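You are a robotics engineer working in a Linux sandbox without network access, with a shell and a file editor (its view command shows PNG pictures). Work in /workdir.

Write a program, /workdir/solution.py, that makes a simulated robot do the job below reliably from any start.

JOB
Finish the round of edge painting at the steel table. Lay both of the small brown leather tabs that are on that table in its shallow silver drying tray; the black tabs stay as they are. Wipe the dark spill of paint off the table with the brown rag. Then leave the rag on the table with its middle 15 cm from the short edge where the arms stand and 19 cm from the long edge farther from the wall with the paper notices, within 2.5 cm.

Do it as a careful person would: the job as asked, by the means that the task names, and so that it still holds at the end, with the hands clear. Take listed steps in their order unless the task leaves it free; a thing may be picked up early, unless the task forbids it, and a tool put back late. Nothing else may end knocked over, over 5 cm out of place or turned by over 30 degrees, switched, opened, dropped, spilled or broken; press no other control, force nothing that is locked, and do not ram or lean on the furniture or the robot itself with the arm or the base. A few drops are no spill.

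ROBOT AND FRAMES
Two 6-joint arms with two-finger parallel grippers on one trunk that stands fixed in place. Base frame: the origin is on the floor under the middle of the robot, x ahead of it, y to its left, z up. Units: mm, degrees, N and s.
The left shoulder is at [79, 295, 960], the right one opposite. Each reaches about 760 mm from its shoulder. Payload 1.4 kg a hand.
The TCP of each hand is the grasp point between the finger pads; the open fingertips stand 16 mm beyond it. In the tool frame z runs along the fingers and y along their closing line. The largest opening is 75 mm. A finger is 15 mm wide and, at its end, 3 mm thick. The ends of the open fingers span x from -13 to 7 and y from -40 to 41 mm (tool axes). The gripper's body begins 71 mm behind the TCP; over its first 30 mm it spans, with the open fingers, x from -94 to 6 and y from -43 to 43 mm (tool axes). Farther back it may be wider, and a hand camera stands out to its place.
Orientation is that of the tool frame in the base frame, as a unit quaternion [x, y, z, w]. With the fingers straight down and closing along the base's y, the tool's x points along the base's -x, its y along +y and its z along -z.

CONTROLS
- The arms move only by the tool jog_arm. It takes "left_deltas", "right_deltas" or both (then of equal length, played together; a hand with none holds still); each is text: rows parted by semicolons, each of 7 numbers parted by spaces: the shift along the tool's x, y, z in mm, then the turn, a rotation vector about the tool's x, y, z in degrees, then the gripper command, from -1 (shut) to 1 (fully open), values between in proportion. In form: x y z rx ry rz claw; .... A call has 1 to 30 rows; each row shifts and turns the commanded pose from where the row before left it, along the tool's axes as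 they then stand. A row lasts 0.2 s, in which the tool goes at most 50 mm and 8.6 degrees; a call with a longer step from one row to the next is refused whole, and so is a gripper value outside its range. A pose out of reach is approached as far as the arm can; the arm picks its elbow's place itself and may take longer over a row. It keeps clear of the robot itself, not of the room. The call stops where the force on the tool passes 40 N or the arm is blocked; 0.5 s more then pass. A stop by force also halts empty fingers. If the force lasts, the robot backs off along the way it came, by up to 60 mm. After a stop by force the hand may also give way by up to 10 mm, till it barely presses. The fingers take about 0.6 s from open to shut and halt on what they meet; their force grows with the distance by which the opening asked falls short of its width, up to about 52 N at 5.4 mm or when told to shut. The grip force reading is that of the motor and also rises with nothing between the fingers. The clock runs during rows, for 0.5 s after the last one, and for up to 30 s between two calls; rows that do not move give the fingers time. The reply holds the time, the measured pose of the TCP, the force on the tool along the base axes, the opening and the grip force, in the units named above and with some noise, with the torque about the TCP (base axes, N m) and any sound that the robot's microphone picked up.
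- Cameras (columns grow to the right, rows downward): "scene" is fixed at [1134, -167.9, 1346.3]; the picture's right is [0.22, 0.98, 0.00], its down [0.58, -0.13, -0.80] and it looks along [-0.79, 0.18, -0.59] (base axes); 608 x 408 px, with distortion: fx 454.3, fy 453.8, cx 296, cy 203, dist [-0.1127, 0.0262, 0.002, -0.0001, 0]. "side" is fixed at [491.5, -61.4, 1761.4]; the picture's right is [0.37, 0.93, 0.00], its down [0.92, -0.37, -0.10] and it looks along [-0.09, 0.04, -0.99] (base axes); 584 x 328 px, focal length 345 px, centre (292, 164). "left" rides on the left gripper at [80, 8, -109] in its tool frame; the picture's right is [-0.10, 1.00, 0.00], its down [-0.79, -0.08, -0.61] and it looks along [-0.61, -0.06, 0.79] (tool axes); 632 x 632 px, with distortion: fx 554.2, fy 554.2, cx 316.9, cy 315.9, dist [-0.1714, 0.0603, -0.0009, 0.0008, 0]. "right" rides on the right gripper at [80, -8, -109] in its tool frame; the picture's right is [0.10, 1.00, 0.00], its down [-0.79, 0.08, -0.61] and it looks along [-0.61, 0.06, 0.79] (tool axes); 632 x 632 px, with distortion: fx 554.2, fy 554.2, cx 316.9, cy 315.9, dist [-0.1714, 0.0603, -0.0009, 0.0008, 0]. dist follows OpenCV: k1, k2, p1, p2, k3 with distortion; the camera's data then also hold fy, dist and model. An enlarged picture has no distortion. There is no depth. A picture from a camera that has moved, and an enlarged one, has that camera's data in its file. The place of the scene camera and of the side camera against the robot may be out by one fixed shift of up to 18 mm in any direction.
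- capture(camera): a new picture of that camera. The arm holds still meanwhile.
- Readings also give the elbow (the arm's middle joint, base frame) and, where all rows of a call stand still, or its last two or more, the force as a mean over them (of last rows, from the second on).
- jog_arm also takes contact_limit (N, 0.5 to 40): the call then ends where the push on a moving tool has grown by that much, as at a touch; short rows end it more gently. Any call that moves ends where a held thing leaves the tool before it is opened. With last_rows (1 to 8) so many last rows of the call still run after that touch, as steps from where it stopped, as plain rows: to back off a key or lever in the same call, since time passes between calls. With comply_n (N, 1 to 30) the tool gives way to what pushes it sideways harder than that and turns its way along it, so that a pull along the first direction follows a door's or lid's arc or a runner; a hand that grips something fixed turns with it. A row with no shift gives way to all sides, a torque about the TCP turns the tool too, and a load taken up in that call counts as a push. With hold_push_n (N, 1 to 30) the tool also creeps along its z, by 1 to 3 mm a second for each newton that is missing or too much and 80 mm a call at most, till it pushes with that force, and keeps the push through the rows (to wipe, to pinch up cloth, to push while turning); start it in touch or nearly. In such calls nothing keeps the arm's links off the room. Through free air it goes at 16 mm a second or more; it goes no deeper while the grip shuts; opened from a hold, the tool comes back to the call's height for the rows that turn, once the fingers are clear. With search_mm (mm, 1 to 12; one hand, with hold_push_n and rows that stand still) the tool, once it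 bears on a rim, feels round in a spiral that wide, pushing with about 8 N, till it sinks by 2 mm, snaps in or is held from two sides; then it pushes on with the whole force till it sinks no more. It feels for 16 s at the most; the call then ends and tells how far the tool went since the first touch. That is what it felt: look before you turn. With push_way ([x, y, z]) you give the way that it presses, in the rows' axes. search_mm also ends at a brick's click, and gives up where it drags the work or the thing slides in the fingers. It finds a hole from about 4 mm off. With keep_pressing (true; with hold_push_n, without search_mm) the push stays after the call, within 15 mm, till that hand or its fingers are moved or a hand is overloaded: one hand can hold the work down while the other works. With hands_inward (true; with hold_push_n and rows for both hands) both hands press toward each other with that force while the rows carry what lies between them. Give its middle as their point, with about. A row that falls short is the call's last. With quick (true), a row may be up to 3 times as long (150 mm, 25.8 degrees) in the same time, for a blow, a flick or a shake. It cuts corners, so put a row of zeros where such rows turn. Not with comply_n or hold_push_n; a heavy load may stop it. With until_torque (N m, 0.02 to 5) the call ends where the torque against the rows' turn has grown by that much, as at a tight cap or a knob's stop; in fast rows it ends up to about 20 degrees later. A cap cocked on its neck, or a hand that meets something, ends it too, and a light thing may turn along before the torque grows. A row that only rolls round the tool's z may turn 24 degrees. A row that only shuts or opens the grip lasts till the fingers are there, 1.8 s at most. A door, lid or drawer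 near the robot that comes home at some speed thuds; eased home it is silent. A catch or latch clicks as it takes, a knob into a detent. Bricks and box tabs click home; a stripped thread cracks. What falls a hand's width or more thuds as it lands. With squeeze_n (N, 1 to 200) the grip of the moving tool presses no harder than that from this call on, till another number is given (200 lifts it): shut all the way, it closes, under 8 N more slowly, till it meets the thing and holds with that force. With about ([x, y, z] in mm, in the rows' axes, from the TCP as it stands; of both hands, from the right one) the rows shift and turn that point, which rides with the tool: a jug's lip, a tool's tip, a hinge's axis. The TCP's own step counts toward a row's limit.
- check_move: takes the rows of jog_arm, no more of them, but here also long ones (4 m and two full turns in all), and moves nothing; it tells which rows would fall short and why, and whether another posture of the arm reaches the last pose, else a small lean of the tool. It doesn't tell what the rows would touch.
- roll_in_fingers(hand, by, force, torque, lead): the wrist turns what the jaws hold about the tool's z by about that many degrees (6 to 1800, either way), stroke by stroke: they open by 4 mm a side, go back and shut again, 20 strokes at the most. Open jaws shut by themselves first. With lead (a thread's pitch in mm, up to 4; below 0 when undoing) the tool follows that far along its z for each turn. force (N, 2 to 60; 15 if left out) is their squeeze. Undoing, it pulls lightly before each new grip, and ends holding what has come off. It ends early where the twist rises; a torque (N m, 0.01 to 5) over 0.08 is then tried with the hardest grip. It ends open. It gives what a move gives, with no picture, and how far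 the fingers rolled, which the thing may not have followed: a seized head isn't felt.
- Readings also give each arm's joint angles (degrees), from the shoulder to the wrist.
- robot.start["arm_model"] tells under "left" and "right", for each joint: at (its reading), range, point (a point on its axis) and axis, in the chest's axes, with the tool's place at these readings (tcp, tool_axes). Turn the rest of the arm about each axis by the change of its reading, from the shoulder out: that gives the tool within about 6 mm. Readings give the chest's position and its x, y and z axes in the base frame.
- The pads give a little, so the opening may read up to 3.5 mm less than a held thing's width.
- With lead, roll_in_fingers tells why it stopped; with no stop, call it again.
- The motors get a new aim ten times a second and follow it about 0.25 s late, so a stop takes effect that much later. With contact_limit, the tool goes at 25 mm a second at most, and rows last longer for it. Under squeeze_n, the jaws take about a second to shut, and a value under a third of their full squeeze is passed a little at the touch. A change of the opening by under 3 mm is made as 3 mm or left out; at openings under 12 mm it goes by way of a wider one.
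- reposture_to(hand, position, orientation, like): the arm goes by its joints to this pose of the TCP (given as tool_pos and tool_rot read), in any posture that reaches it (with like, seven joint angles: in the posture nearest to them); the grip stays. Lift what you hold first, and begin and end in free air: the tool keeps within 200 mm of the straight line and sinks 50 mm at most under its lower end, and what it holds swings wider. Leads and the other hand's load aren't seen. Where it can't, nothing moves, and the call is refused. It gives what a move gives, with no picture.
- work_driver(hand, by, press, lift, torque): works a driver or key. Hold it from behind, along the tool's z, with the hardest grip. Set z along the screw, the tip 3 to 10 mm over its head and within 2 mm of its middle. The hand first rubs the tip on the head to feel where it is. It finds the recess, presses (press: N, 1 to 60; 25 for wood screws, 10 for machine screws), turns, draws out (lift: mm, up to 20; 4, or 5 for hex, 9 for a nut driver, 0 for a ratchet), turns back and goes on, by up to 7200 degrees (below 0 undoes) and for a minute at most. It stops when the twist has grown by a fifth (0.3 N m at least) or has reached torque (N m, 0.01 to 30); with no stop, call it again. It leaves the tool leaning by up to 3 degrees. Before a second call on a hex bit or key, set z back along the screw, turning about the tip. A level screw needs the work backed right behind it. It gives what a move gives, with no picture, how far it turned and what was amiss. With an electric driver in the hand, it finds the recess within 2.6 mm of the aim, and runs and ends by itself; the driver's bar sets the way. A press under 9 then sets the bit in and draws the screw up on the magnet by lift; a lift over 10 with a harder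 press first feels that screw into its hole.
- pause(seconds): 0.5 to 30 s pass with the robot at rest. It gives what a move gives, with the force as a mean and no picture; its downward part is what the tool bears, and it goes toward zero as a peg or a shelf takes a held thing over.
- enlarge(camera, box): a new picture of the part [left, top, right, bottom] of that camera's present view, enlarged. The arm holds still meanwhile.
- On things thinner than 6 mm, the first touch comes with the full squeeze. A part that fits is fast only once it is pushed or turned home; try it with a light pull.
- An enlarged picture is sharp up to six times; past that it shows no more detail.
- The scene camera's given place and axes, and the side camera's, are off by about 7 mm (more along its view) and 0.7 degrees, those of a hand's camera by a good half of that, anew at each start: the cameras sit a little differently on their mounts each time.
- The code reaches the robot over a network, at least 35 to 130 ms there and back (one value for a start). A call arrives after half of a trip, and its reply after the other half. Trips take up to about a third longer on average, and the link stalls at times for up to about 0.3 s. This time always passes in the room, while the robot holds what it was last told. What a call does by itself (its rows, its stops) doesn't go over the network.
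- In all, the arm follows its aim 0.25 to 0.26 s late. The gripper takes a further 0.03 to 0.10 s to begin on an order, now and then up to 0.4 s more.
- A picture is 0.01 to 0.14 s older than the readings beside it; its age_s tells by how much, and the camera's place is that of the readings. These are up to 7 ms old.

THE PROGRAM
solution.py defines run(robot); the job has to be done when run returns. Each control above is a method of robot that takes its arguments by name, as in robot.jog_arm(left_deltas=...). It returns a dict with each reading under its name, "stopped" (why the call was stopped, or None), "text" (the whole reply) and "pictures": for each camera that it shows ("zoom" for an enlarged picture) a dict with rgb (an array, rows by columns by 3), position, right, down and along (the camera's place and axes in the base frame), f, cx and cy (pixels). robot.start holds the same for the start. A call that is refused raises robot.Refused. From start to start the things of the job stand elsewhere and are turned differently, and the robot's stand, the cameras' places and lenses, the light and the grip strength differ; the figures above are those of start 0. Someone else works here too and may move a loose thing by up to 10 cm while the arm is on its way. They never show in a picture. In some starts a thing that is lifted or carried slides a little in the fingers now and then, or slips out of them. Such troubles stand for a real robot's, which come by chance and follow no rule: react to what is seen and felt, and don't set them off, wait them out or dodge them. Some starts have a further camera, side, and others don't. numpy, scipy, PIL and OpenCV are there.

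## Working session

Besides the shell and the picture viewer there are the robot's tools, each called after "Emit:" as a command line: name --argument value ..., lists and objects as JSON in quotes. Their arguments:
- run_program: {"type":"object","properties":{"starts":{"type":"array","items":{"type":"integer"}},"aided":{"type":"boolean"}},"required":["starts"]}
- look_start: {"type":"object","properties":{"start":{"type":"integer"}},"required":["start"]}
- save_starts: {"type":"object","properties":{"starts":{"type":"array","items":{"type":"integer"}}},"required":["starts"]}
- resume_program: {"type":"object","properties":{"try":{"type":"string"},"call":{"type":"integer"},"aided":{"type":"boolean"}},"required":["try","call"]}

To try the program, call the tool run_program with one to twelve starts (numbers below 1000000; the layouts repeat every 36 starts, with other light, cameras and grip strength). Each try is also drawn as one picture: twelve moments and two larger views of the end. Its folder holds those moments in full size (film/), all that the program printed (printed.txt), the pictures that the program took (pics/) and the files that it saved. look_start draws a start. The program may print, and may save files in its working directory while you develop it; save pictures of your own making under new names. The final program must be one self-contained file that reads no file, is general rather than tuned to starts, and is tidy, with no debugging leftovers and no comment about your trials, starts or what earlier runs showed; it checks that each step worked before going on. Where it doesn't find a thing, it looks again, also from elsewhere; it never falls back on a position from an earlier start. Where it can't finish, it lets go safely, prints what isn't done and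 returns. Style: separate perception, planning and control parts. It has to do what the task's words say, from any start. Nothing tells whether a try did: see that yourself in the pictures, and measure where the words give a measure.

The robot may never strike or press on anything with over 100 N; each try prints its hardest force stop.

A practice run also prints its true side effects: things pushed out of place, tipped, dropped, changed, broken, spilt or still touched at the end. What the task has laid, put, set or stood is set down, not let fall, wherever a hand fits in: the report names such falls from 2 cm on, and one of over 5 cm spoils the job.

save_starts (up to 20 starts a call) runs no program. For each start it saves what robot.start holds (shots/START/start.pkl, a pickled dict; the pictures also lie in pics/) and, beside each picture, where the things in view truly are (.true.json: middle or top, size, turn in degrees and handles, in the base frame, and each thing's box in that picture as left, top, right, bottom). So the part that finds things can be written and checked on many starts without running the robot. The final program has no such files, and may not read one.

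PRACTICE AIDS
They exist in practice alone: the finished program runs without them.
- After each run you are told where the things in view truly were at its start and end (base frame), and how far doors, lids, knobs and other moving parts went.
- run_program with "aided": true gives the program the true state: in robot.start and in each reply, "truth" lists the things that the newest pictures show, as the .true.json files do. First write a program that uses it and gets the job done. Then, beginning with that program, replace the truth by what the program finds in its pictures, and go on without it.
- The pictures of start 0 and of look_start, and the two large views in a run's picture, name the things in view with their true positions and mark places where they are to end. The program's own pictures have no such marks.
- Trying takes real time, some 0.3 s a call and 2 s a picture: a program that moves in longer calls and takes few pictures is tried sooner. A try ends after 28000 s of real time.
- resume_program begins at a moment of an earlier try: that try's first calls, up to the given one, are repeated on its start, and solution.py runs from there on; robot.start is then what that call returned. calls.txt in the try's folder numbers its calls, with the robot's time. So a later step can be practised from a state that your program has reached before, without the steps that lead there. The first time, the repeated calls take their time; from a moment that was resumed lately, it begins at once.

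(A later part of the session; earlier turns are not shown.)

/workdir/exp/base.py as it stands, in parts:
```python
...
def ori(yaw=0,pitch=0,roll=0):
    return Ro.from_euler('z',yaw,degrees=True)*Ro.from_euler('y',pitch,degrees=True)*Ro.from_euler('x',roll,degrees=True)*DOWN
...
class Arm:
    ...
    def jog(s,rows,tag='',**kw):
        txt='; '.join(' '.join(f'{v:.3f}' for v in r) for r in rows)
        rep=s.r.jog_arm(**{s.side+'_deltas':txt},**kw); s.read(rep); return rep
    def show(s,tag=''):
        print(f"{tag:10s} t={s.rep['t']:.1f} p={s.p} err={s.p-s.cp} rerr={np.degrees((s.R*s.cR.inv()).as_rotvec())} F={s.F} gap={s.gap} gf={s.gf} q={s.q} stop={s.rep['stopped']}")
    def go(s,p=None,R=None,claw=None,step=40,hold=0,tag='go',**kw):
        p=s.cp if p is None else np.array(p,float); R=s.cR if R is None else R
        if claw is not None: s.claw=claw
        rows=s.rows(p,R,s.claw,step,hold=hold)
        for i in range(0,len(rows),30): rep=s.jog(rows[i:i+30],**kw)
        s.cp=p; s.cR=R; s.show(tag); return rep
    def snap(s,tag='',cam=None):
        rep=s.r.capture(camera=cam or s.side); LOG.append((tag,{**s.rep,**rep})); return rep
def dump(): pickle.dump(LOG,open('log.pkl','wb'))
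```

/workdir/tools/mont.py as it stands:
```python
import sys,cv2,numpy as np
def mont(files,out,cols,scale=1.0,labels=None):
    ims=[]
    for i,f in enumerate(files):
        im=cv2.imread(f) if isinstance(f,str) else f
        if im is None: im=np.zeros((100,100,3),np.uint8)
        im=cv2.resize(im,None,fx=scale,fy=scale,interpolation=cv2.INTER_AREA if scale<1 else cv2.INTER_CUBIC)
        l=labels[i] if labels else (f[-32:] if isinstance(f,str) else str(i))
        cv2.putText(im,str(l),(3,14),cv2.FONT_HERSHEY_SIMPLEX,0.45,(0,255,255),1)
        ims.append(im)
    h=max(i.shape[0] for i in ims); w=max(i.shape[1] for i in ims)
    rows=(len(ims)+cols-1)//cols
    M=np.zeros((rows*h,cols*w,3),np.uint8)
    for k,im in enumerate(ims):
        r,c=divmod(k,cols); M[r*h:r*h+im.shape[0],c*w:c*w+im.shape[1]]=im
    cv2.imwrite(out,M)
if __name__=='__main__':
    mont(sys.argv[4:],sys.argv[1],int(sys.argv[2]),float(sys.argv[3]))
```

View /workdir/view/b.png

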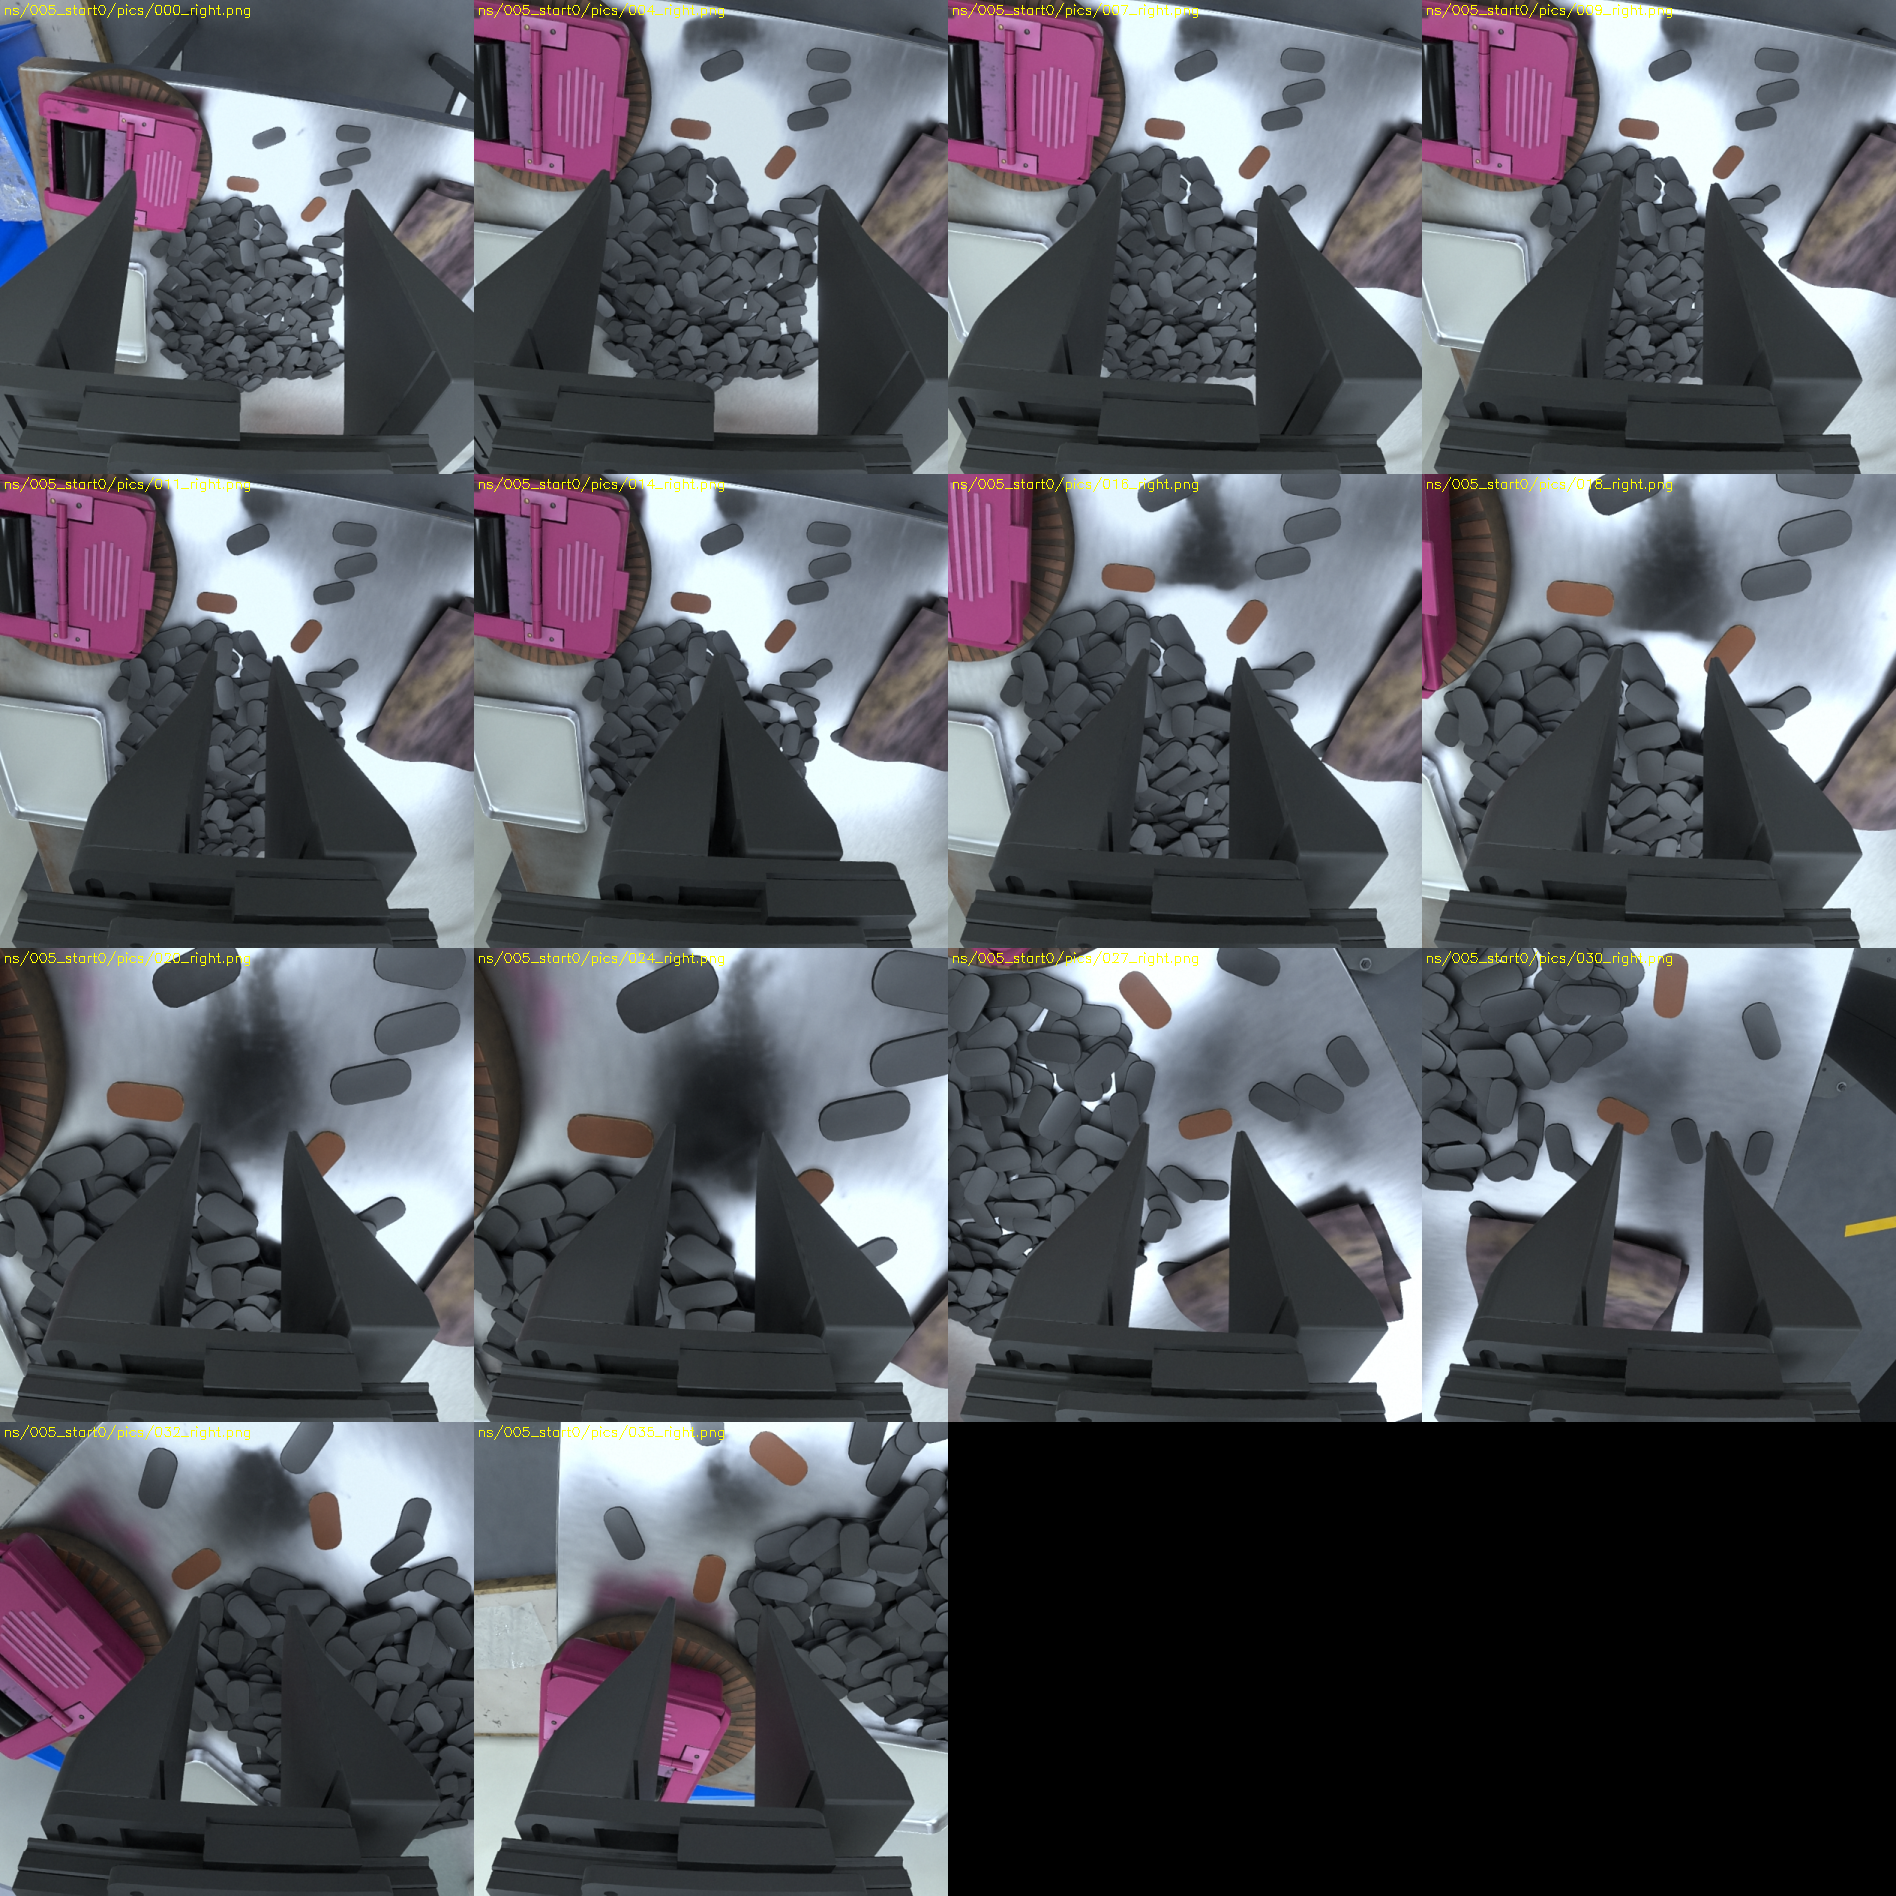

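View /workdir/runs/005_start0/film.png

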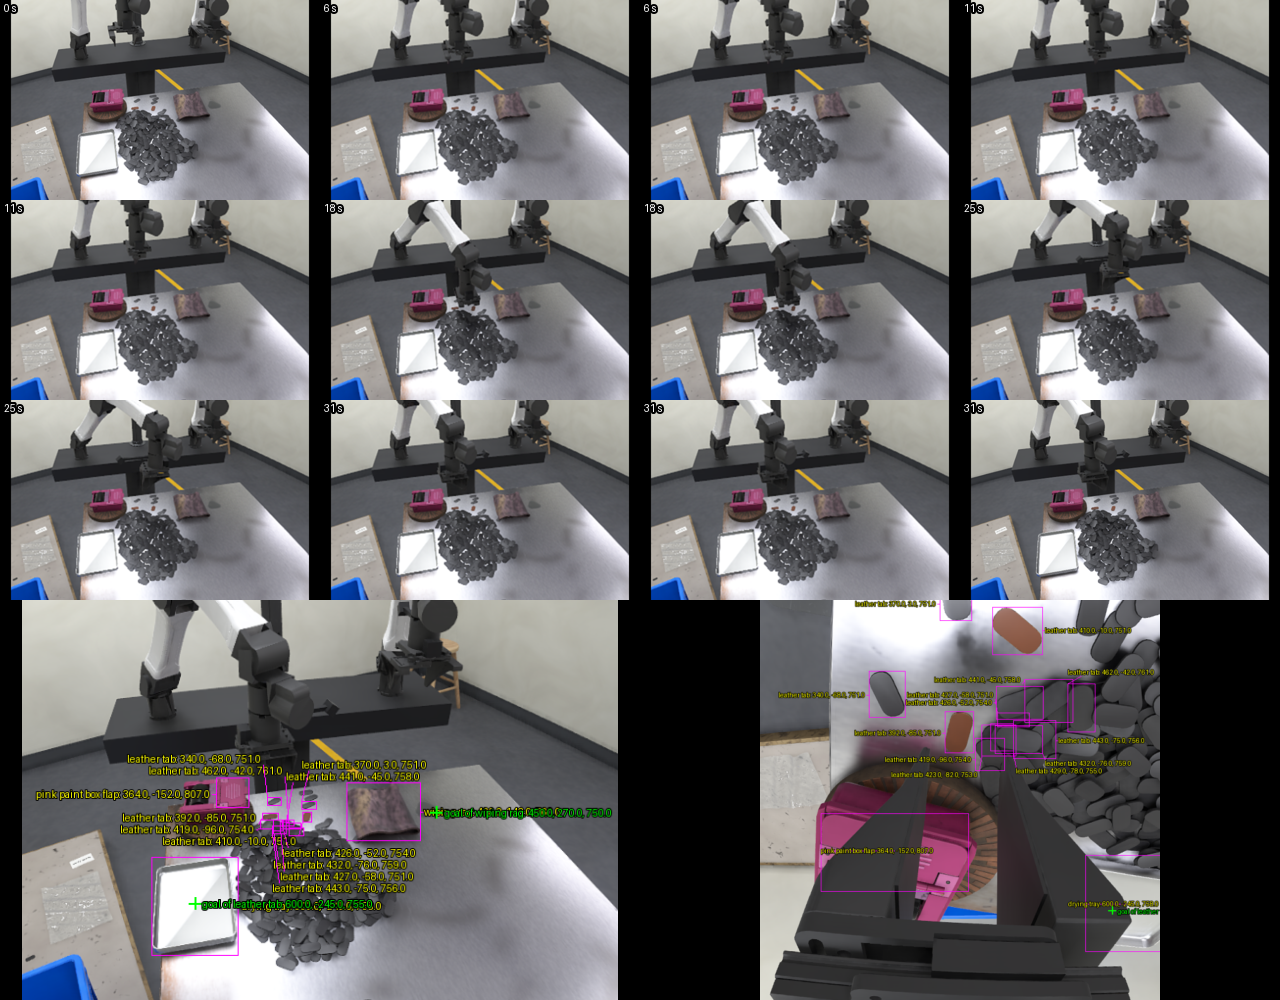

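```bash
cd /workdir; cat >> exp/base.py <<'E'
def tr(rep,name):
    return [t for t in rep.get('truth',[]) if t['name']==name]
def touch(a,z,lim=4,step=3,tag='touch'):
    p0=a.cp.copy(); rep=a.go([p0[0],p0[1],z],step=step,contact_limit=lim,tag=tag)
    if rep['stopped']: a.cp=np.array([p0[0],p0[1],a.p[2]])
    return rep
def rag(rep):
    for t in tr(rep,'wiping rag'): print('   RAG',t['centre'],t['corners'],t['top_z'],t['lies_open'])
E
cat > exp/e2.py <<'E'
def run(robot):
    a=Arm(robot,'left')
    a.go([436,143,860],ori(),claw=0.6,hold=2); a.snap('a')
    a.go([436,143,815],hold=1)
    touch(a,750,6)
    rag(a.snap('b')); a.snap('b','scene')
    a.jog([[0]*6+[a.claw]]*5,hold_push_n=10); a.show('push')
    a.claw=-1
    a.jog([[0]*6+[-1]]*8,hold_push_n=10); a.show('pinch')
    rag(a.snap('c')); a.snap('c','scene')
    a.cp[2]=a.p[2]
    a.jog([[0,10,0,0,0,0,-1]]*11,hold_push_n=10); a.show('drag')
    rag(a.snap('d')); a.snap('d','scene')
    a.jog([[0,10,0,0,0,0,-1]]*11,hold_push_n=10); a.show('drag')
    rag(a.snap('e')); a.snap('e','scene')
    a.jog([[0,0,-20,0,0,0,-1]]*5); a.show('lift')
    rag(a.snap('f')); a.snap('f','scene')
    robot.enlarge(camera='scene',box=[330,150,480,270])
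    dump()
E
cat exp/base.py exp/e2.py > solution.py
```

```text
(no output)
```

Emit:
run_program --starts '[0]' --aided true

```text
start 0: the program ran to its end; ended at 21 s after 20 calls; force stops 0; side effects: rag is still touched; picture: runs/006_start0/film.png
truly, at the start (base frame, mm): leather tab middle [392.0, -85.0, 751.0], turned -90.0 degrees; drying tray middle [600.0, -245.0, 758.0], turned 0.0 degrees; leather tab middle [410.0, -10.0, 751.0], turned 156.0 degrees; wiping rag middle [436.0, 143.0, 760.0], its own corners [[357.0, 187.0, 759.0], [362.0, 91.0, 762.0], [510.0, 70.0, 757.0], [502.0, 163.0, 760.0]], 39% lying open; pink paint box flap middle [364.0, -152.0, 807.0], turned to -0.0 degrees (shut 0.0, open 115.0); edge paint box middle [360.0, -194.0, 788.0], turned -95.0 degrees; pink box roller middle [358.0, -224.0, 794.0], turned to 0.0 degrees (shut 0.0, open 360.0); leather tab middle [340.0, -68.0, 751.0], turned -58.0 degrees; leather tab middle [324.0, 7.0, 751.0], turned -88.0 degrees; leather tab middle [347.0, 14.0, 751.0], turned -66.0 degrees; round bamboo stand middle [374.0, -199.0, 759.0], turned -90.0 degrees; leather tab middle [370.0, 3.0, 751.0], turned -68.0 degrees; leather tab middle [419.0, -96.0, 754.0], turned -45.0 degrees; leather tab middle [425.0, -118.0, 755.0], turned -63.0 degrees; leather tab middle [423.0, -82.0, 753.0], turned -13.0 degrees; leather tab middle [432.0, -76.0, 759.0], turned 2.0 degrees
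truly, at the end (base frame, mm): leather tab middle [392.0, -85.0, 751.0], turned -90.0 degrees; drying tray middle [600.0, -245.0, 758.0], turned 0.0 degrees; leather tab middle [410.0, -10.0, 751.0], turned 156.0 degrees; wiping rag middle [436.0, 355.0, 807.0], its own corners [[360.0, 384.0, 803.0], [375.0, 309.0, 786.0], [507.0, 327.0, 769.0], [497.0, 373.0, 821.0]], 21% lying open; pink paint box flap middle [364.0, -152.0, 807.0], turned to -0.0 degrees (shut 0.0, open 115.0); edge paint box middle [360.0, -194.0, 788.0], turned -95.0 degrees; pink box roller middle [358.0, -224.0, 794.0], turned to 0.0 degrees (shut 0.0, open 360.0); leather tab middle [340.0, -68.0, 751.0], turned -58.0 degrees; leather tab middle [324.0, 7.0, 751.0], turned -88.0 degrees; leather tab middle [347.0, 14.0, 751.0], turned -66.0 degrees; round bamboo stand middle [374.0, -199.0, 759.0], turned -90.0 degrees; leather tab middle [370.0, 3.0, 751.0], turned -68.0 degrees; leather tab middle [419.0, -96.0, 754.0], turned -45.0 degrees; leather tab middle [425.0, -118.0, 755.0], turned -63.0 degrees; leather tab middle [423.0, -82.0, 753.0], turned -13.0 degrees; leather tab middle [432.0, -76.0, 759.0], turned 2.0 degrees
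truly, parts that move: pink paint box flap turns from 0 (shut) to 115 (open) degrees: -0 at the start, -0 to -0 on the way, -0 at the end; pink box roller turns from 0 (shut) to 360 (open) degrees: 0 at the start, 0 to 0 on the way, 0 at the end
go         t=2.0 p=[435.9 147.8 857.9] err=[-0.1  4.8 -2.1] rerr=[ 0.  -0.3  0. ] F=[-4.8  2.9 -0.2] gap=60.0 gf=0.1 q=[20.  42.8  0.  73.5 63.3 90.1 20. ] stop=None
go         t=3.3 p=[438.6 146.1 819.7] err=[2.6 3.1 4.7] rerr=[-0.1 -0.8  0. ] F=[0.4 0.5 2. ] gap=60.0 gf=0.0 q=[20.1 45.7  0.  77.5 56.  90.1 20.1] stop=None
touch      t=8.1 p=[439.4 144.2 777.2] err=[ 3.4  1.2 27.2] rerr=[-0.1 -0.7  0.1] F=[0.1 0.5 1.8] gap=60.0 gf=0.1 q=[20.2 50.   0.  80.1 49.2 90.1 20.3] stop=stopped in row 21 (left hand): the force on the tool changed by as much as was asked; the commanded pose now lies on the row's line, as far along as the tool got
   RAG [436.0, 143.0, 759.0] [[516.0, 196.0, 757.0], [372.0, 203.0, 763.0], [362.0, 91.0, 763.0], [509.0, 70.0, 758.0]] 782.0 0.4
push       t=9.9 p=[440.6 143.7 773.2] err=[ 4.6  0.7 -4. ] rerr=[-0.2 -1.   0.1] F=[-1.2  0.1  6.4] gap=60.0 gf=0.1 q=[20.2 50.3  0.  80.4 48.3 90.1 20.3] stop=None
pinch      t=13.1 p=[443.8 138.1 771.5] err=[ 7.8 -4.9 -5.7] rerr=[-1.9 -1.6 -0.3] F=[-2.8  0.6 11.2] gap=11.9 gf=51.7 q=[20.3 50.6  0.  80.4 46.9 88.7 20. ] stop=None
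   RAG [440.0, 138.0, 763.0] [[508.0, 190.0, 763.0], [369.0, 182.0, 761.0], [365.0, 100.0, 762.0], [495.0, 69.0, 759.0]] 787.0 0.31
drag       t=16.0 p=[455.5 230.3 770.2] err=[19.5 87.3 -1.3] rerr=[-4.8 -4.  -0.3] F=[ 2.9 -3.7 15.3] gap=11.6 gf=51.5 q=[ 7.4 46.1  0.  88.8 40.5 85.8  7.2] stop=None
   RAG [452.0, 224.0, 762.0] [[507.0, 156.0, 760.0], [524.0, 274.0, 762.0], [379.0, 264.0, 759.0], [381.0, 182.0, 762.0]] 785.0 0.3
drag       t=19.0 p=[454.5 345.5 770.3] err=[ 18.5 202.5  -1.2] rerr=[-3.9 -4.1 -0.5] F=[-3.3 -4.5 13.3] gap=11.6 gf=51.9 q=[-7.6 46.   0.  89.  41.5 85.6 -7.9] stop=None
   RAG [452.0, 336.0, 762.0] [[507.0, 269.0, 760.0], [525.0, 385.0, 762.0], [377.0, 376.0, 759.0], [381.0, 293.0, 762.0]] 785.0 0.3
lift       t=20.8 p=[436.7 360.9 831.3] err=[  0.7 217.9  59.8] rerr=[-1.1 -0.1 -0.3] F=[ 4.4  0.3 -2. ] gap=11.6 gf=50.8 q=[-8.6 40.1  0.  84.7 55.3 88.8 -8.9] stop=None
   RAG [436.0, 355.0, 807.0] [[513.0, 383.0, 804.0], [360.0, 385.0, 803.0], [366.0, 317.0, 788.0], [507.0, 327.0, 769.0]] 841.0 0.21
```

```bash
cd /workdir; d=runs/006_start0/pics; python3 tools/mont.py view/b.png 4 0.75 $(ls $d/*.png | grep -v 000_)
```

```text
(no output)
```

View /workdir/view/b.png

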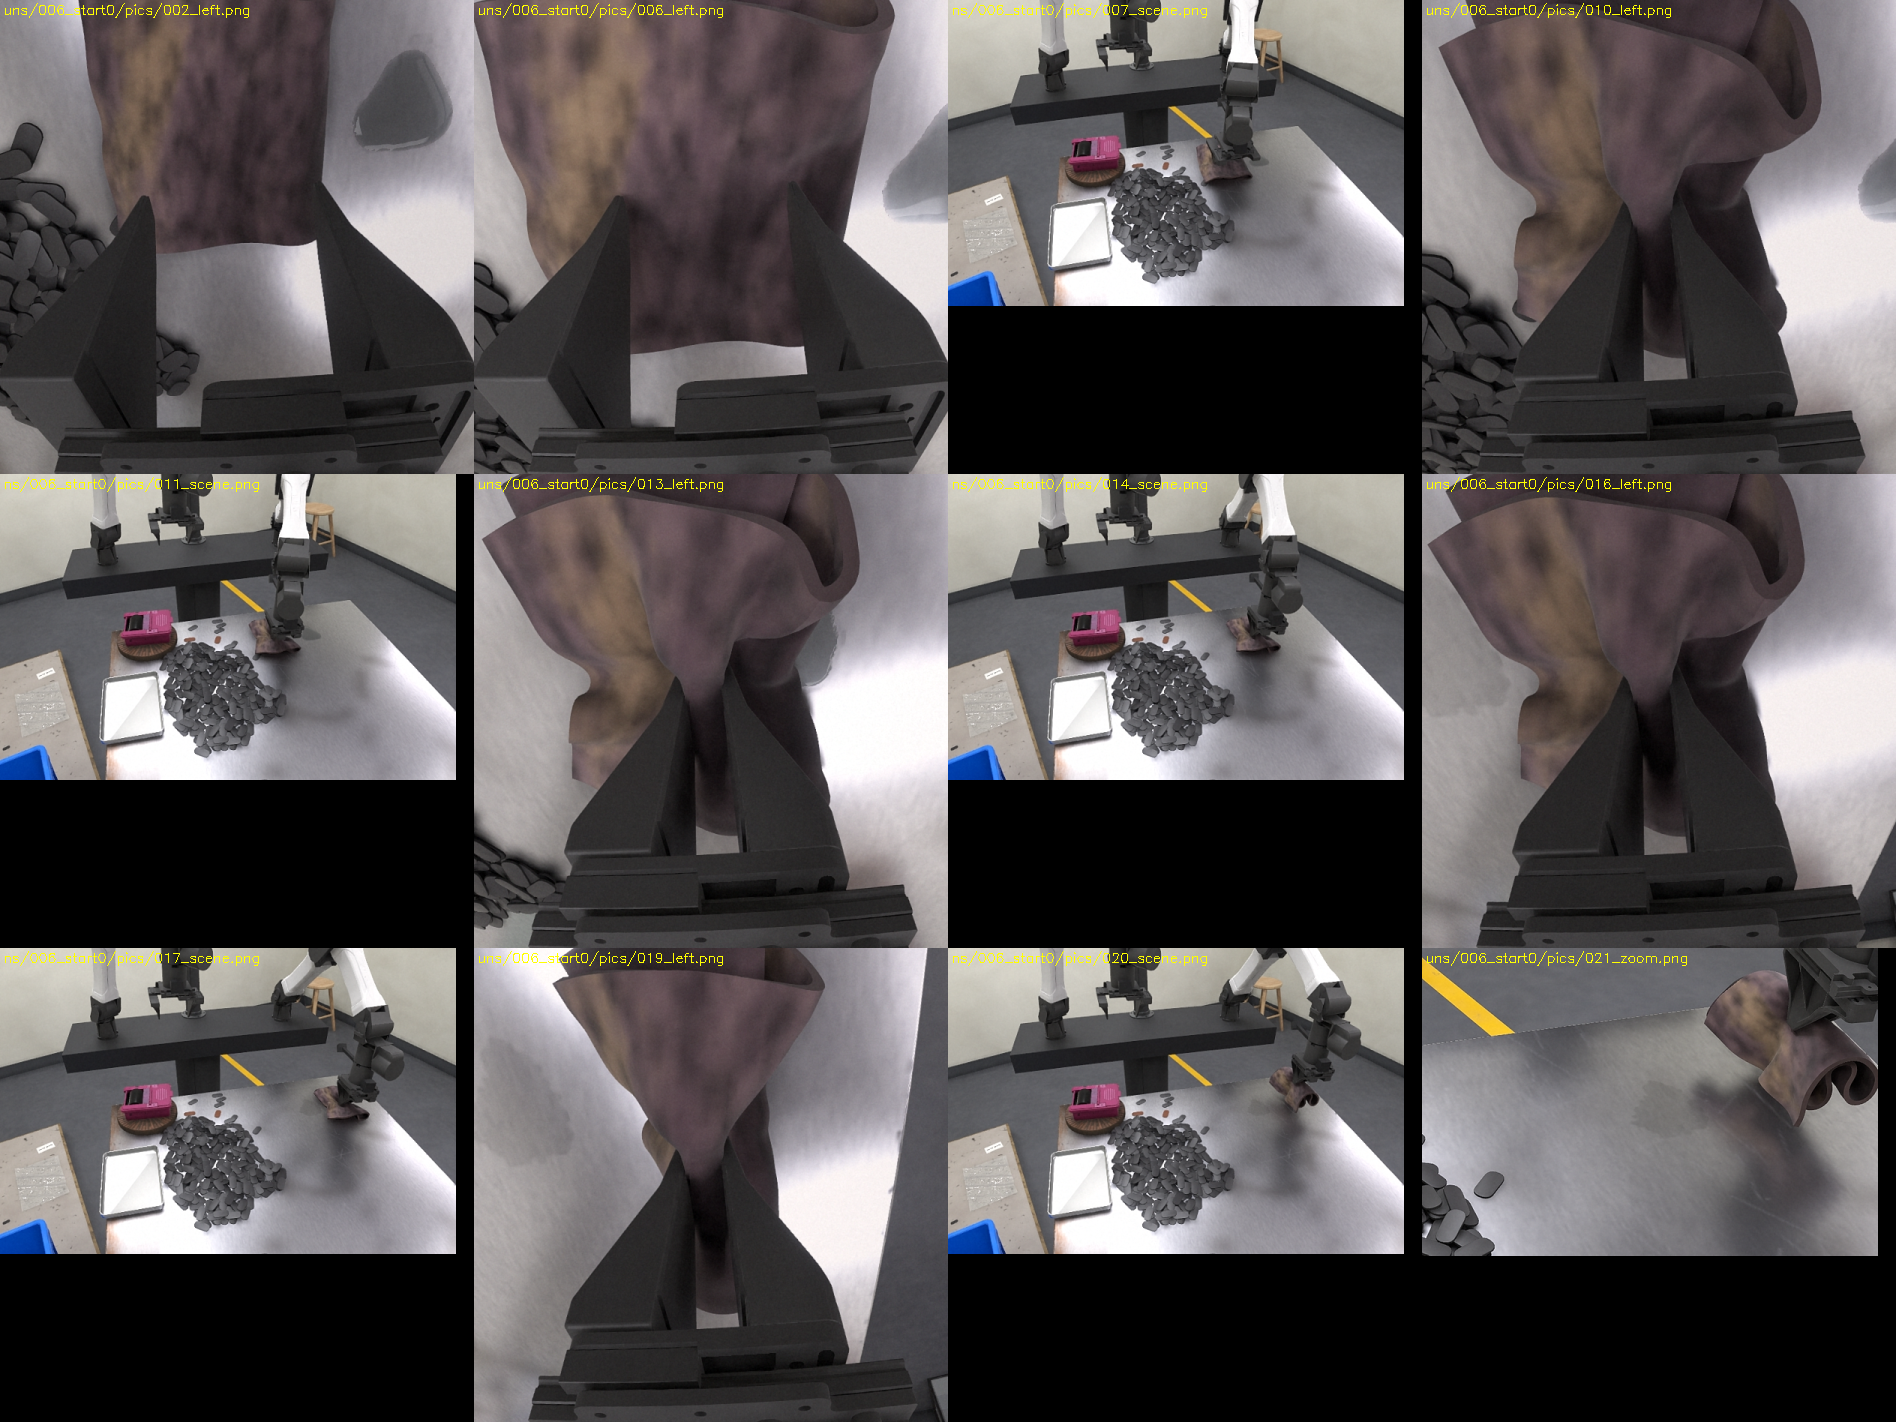

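```bash
cd /workdir; cat > exp/e2.py <<'E'
def run(robot):
    a=Arm(robot,'left')
    def zoom():
        robot.enlarge(camera='scene',box=[365,180,465,250])
    zoom()
    a.go([436,143,860],ori(),claw=0.6,hold=2)
    a.go([436,143,815],hold=1)
    touch(a,750,6)
    a.jog([[0]*6+[a.claw]]*5,hold_push_n=8); a.show('push')
    a.claw=-1
    a.jog([[0]*6+[-1]]*8,hold_push_n=8); a.show('pinch')
    a.jog([[0,10,0,0,0,0,-1]]*23,hold_push_n=8); a.show('drag'); zoom()
    for k in range(4):
        a.jog([[0,-15,0,0,0,0,-1]]*14,hold_push_n=8); a.show('drag'); zoom()
        a.jog([[0,15,0,0,0,0,-1]]*14,hold_push_n=8); a.show('drag'); zoom()
        rag(a.snap('d'))
    robot.pause(seconds=20); zoom()
    a.jog([[0,-10,0,0,0,0,-1]]*10,hold_push_n=8); a.show('drag')
    a.jog([[0,0,-2,0,0,0,-1]]*3+[[0,0,0,0,0,0,0.6]]*3+[[0,0,-20,0,0,0,0.6]]*8); a.show('lift')
    rag(a.snap('f')); a.snap('f','scene')
    dump()
E
cat exp/base.py exp/e2.py > solution.py
```

```text
(no output)
```

Emit:
run_program --starts '[0]' --aided true

```text
start 0: the program ran to its end; ended at 74 s after 34 calls; force stops 0; side effects: none; picture: runs/007_start0/film.png
truly, at the start (base frame, mm): leather tab middle [392.0, -85.0, 751.0], turned -90.0 degrees; drying tray middle [600.0, -245.0, 758.0], turned 0.0 degrees; leather tab middle [410.0, -10.0, 751.0], turned 156.0 degrees; wiping rag middle [436.0, 143.0, 760.0], its own corners [[357.0, 187.0, 759.0], [362.0, 91.0, 762.0], [510.0, 70.0, 757.0], [502.0, 163.0, 760.0]], 39% lying open; pink paint box flap middle [364.0, -152.0, 807.0], turned to -0.0 degrees (shut 0.0, open 115.0); edge paint box middle [360.0, -194.0, 788.0], turned -95.0 degrees; pink box roller middle [358.0, -224.0, 794.0], turned to 0.0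 degrees (shut 0.0, open 360.0); leather tab middle [340.0, -68.0, 751.0], turned -58.0 degrees; leather tab middle [324.0, 7.0, 751.0], turned -88.0 degrees; leather tab middle [347.0, 14.0, 751.0], turned -66.0 degrees; round bamboo stand middle [374.0, -199.0, 759.0], turned -90.0 degrees; leather tab middle [370.0, 3.0, 751.0], turned -68.0 degrees; leather tab middle [419.0, -96.0, 754.0], turned -45.0 degrees; leather tab middle [425.0, -118.0, 755.0], turned -63.0 degrees; leather tab middle [423.0, -82.0, 753.0], turned -13.0 degrees; leather tab middle [432.0, -76.0, 759.0], turned 2.0 degrees
truly, at the end (base frame, mm): leather tab middle [392.0, -85.0, 751.0], turned -90.0 degrees; drying tray middle [600.0, -245.0, 758.0], turned 0.0 degrees; leather tab middle [410.0, -10.0, 751.0], turned 156.0 degrees; wiping rag middle [440.0, 276.0, 760.0], its own corners [[367.0, 325.0, 759.0], [364.0, 226.0, 762.0], [510.0, 201.0, 759.0], [508.0, 293.0, 759.0]], 40% lying open; pink paint box flap middle [364.0, -152.0, 807.0], turned to -0.0 degrees (shut 0.0, open 115.0); edge paint box middle [360.0, -194.0, 788.0], turned -95.0 degrees; pink box roller middle [358.0, -224.0, 794.0], turned to 0.0 degrees (shut 0.0, open 360.0); leather tab middle [340.0, -68.0, 751.0], turned -58.0 degrees; leather tab middle [499.0, 75.0, 751.0], turned -44.0 degrees; leather tab middle [324.0, 7.0, 751.0], turned -88.0 degrees; leather tab middle [347.0, 14.0, 751.0], turned -66.0 degrees; round bamboo stand middle [374.0, -199.0, 759.0], turned -90.0 degrees; leather tab middle [370.0, 3.0, 751.0], turned -68.0 degrees; leather tab middle [419.0, -96.0, 754.0], turned -45.0 degrees; leather tab middle [425.0, -118.0, 755.0], turned -63.0 degrees; leather tab middle [519.0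, 42.0, 758.0], turned 1.0 degrees
truly, parts that move: pink paint box flap turns from 0 (shut) to 115 (open) degrees: -0 at the start, -0 to -0 on the way, -0 at the end; pink box roller turns from 0 (shut) to 360 (open) degrees: 0 at the start, 0 to 0 on the way, 0 at the end
55.6 770.8] err=[ 14.6 212.6  -6.4] rerr=[-3.6 -3.3 -0.5] F=[-3.7 -4.3 11.4] gap=11.6 gf=49.5 q=[-8.8 46.1  0.  88.6 42.5 86.  -9.2] stop=None
drag       t=21.5 p=[448.6 171.  771.8] err=[12.6 28.  -5.4] rerr=[ 0.6 -2.7 -0.7] F=[-1.5  2.7 10.2] gap=11.6 gf=49.1 q=[17.2 48.8  0.  83.2 45.4 91.3 16.5] stop=None
drag       t=24.9 p=[450.6 357.1 770.8] err=[ 14.6 214.1  -6.4] rerr=[-3.3 -3.4 -0.5] F=[-7.7 -4.4 11.4] gap=11.6 gf=49.2 q=[-8.9 46.1  0.  88.7 42.4 86.2 -9.3] stop=None
   RAG [448.0, 348.0, 762.0] [[521.0, 397.0, 761.0], [374.0, 388.0, 758.0], [377.0, 306.0, 762.0], [501.0, 281.0, 761.0]] 783.0 0.3
drag       t=28.5 p=[449.  171.  772.1] err=[13.  28.  -5.1] rerr=[ 0.6 -2.9 -0.7] F=[-0.5  3.7  9.3] gap=11.3 gf=49.0 q=[17.2 48.8  0.  83.2 45.3 91.4 16.4] stop=None
drag       t=32.0 p=[450.4 356.7 770.8] err=[ 14.4 213.7  -6.4] rerr=[-3.3 -3.4 -0.5] F=[-2.3 -4.  11.7] gap=11.6 gf=48.8 q=[-8.8 46.   0.  88.8 42.4 86.2 -9.2] stop=None
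   RAG [448.0, 348.0, 762.0] [[521.0, 397.0, 761.0], [374.0, 387.0, 758.0], [377.0, 305.0, 762.0], [501.0, 281.0, 761.0]] 783.0 0.3
drag       t=35.6 p=[448.4 170.9 771.9] err=[12.4 27.9 -5.3] rerr=[ 0.6 -2.9 -0.7] F=[-5.4  4.9 10.9] gap=11.3 gf=48.5 q=[17.2 48.9  0.  83.2 45.4 91.4 16.5] stop=None
drag       t=39.0 p=[450.8 357.3 771. ] err=[ 14.8 214.3  -6.2] rerr=[-3.2 -3.3 -0.5] F=[-3.1 -3.2 11.5] gap=11.6 gf=48.9 q=[-8.8 46.1  0.  88.7 42.4 86.3 -9.2] stop=None
   RAG [448.0, 348.0, 762.0] [[522.0, 397.0, 761.0], [374.0, 388.0, 758.0], [377.0, 306.0, 762.0], [502.0, 282.0, 761.0]] 783.0 0.3
drag       t=42.6 p=[448.8 170.6 771.8] err=[12.8 27.6 -5.4] rerr=[ 0.6 -2.7 -0.7] F=[-5.7  4.1 10.5] gap=11.3 gf=48.6 q=[17.2 48.9  0.  83.1 45.5 91.4 16.5] stop=None
drag       t=46.1 p=[450.5 357.2 771. ] err=[ 14.5 214.2  -6.2] rerr=[-3.2 -3.3 -0.5] F=[-3.6 -3.3 12.1] gap=11.6 gf=48.4 q=[-8.9 46.   0.  88.8 42.4 86.3 -9.2] stop=None
   RAG [448.0, 348.0, 762.0] [[521.0, 397.0, 761.0], [374.0, 388.0, 758.0], [377.0, 306.0, 762.0], [502.0, 282.0, 761.0]] 783.0 0.3
drag       t=69.6 p=[450.8 285.2 771.1] err=[ 14.8 142.2  -6.1] rerr=[ 1.5 -3.  -0.7] F=[-0.5  3.6 12.9] gap=11.3 gf=48.5 q=[ 2.6 45.4  0.  90.  41.7 91.6  1.9] stop=None
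lift       t=73.3 p=[435.7 277.1 904.9] err=[ -0.3 134.1 127.7] rerr=[ 0.6  0.  -0.1] F=[ 1.5  0.8 -1.4] gap=60.3 gf=0.0 q=[ 3.4 34.6  0.  76.5 68.9 90.6  3.2] stop=None
   RAG [440.0, 276.0, 760.0] [[526.0, 325.0, 761.0], [381.0, 342.0, 763.0], [364.0, 226.0, 762.0], [510.0, 201.0, 759.0]] 779.0 0.4
```

```bash
cd /workdir; d=runs/007_start0/pics; python3 tools/mont.py view/b.png 4 0.75 $(ls $d/*zoom.png)  $(ls $d/*.png | tail -3)
```

```text
(no output)
```

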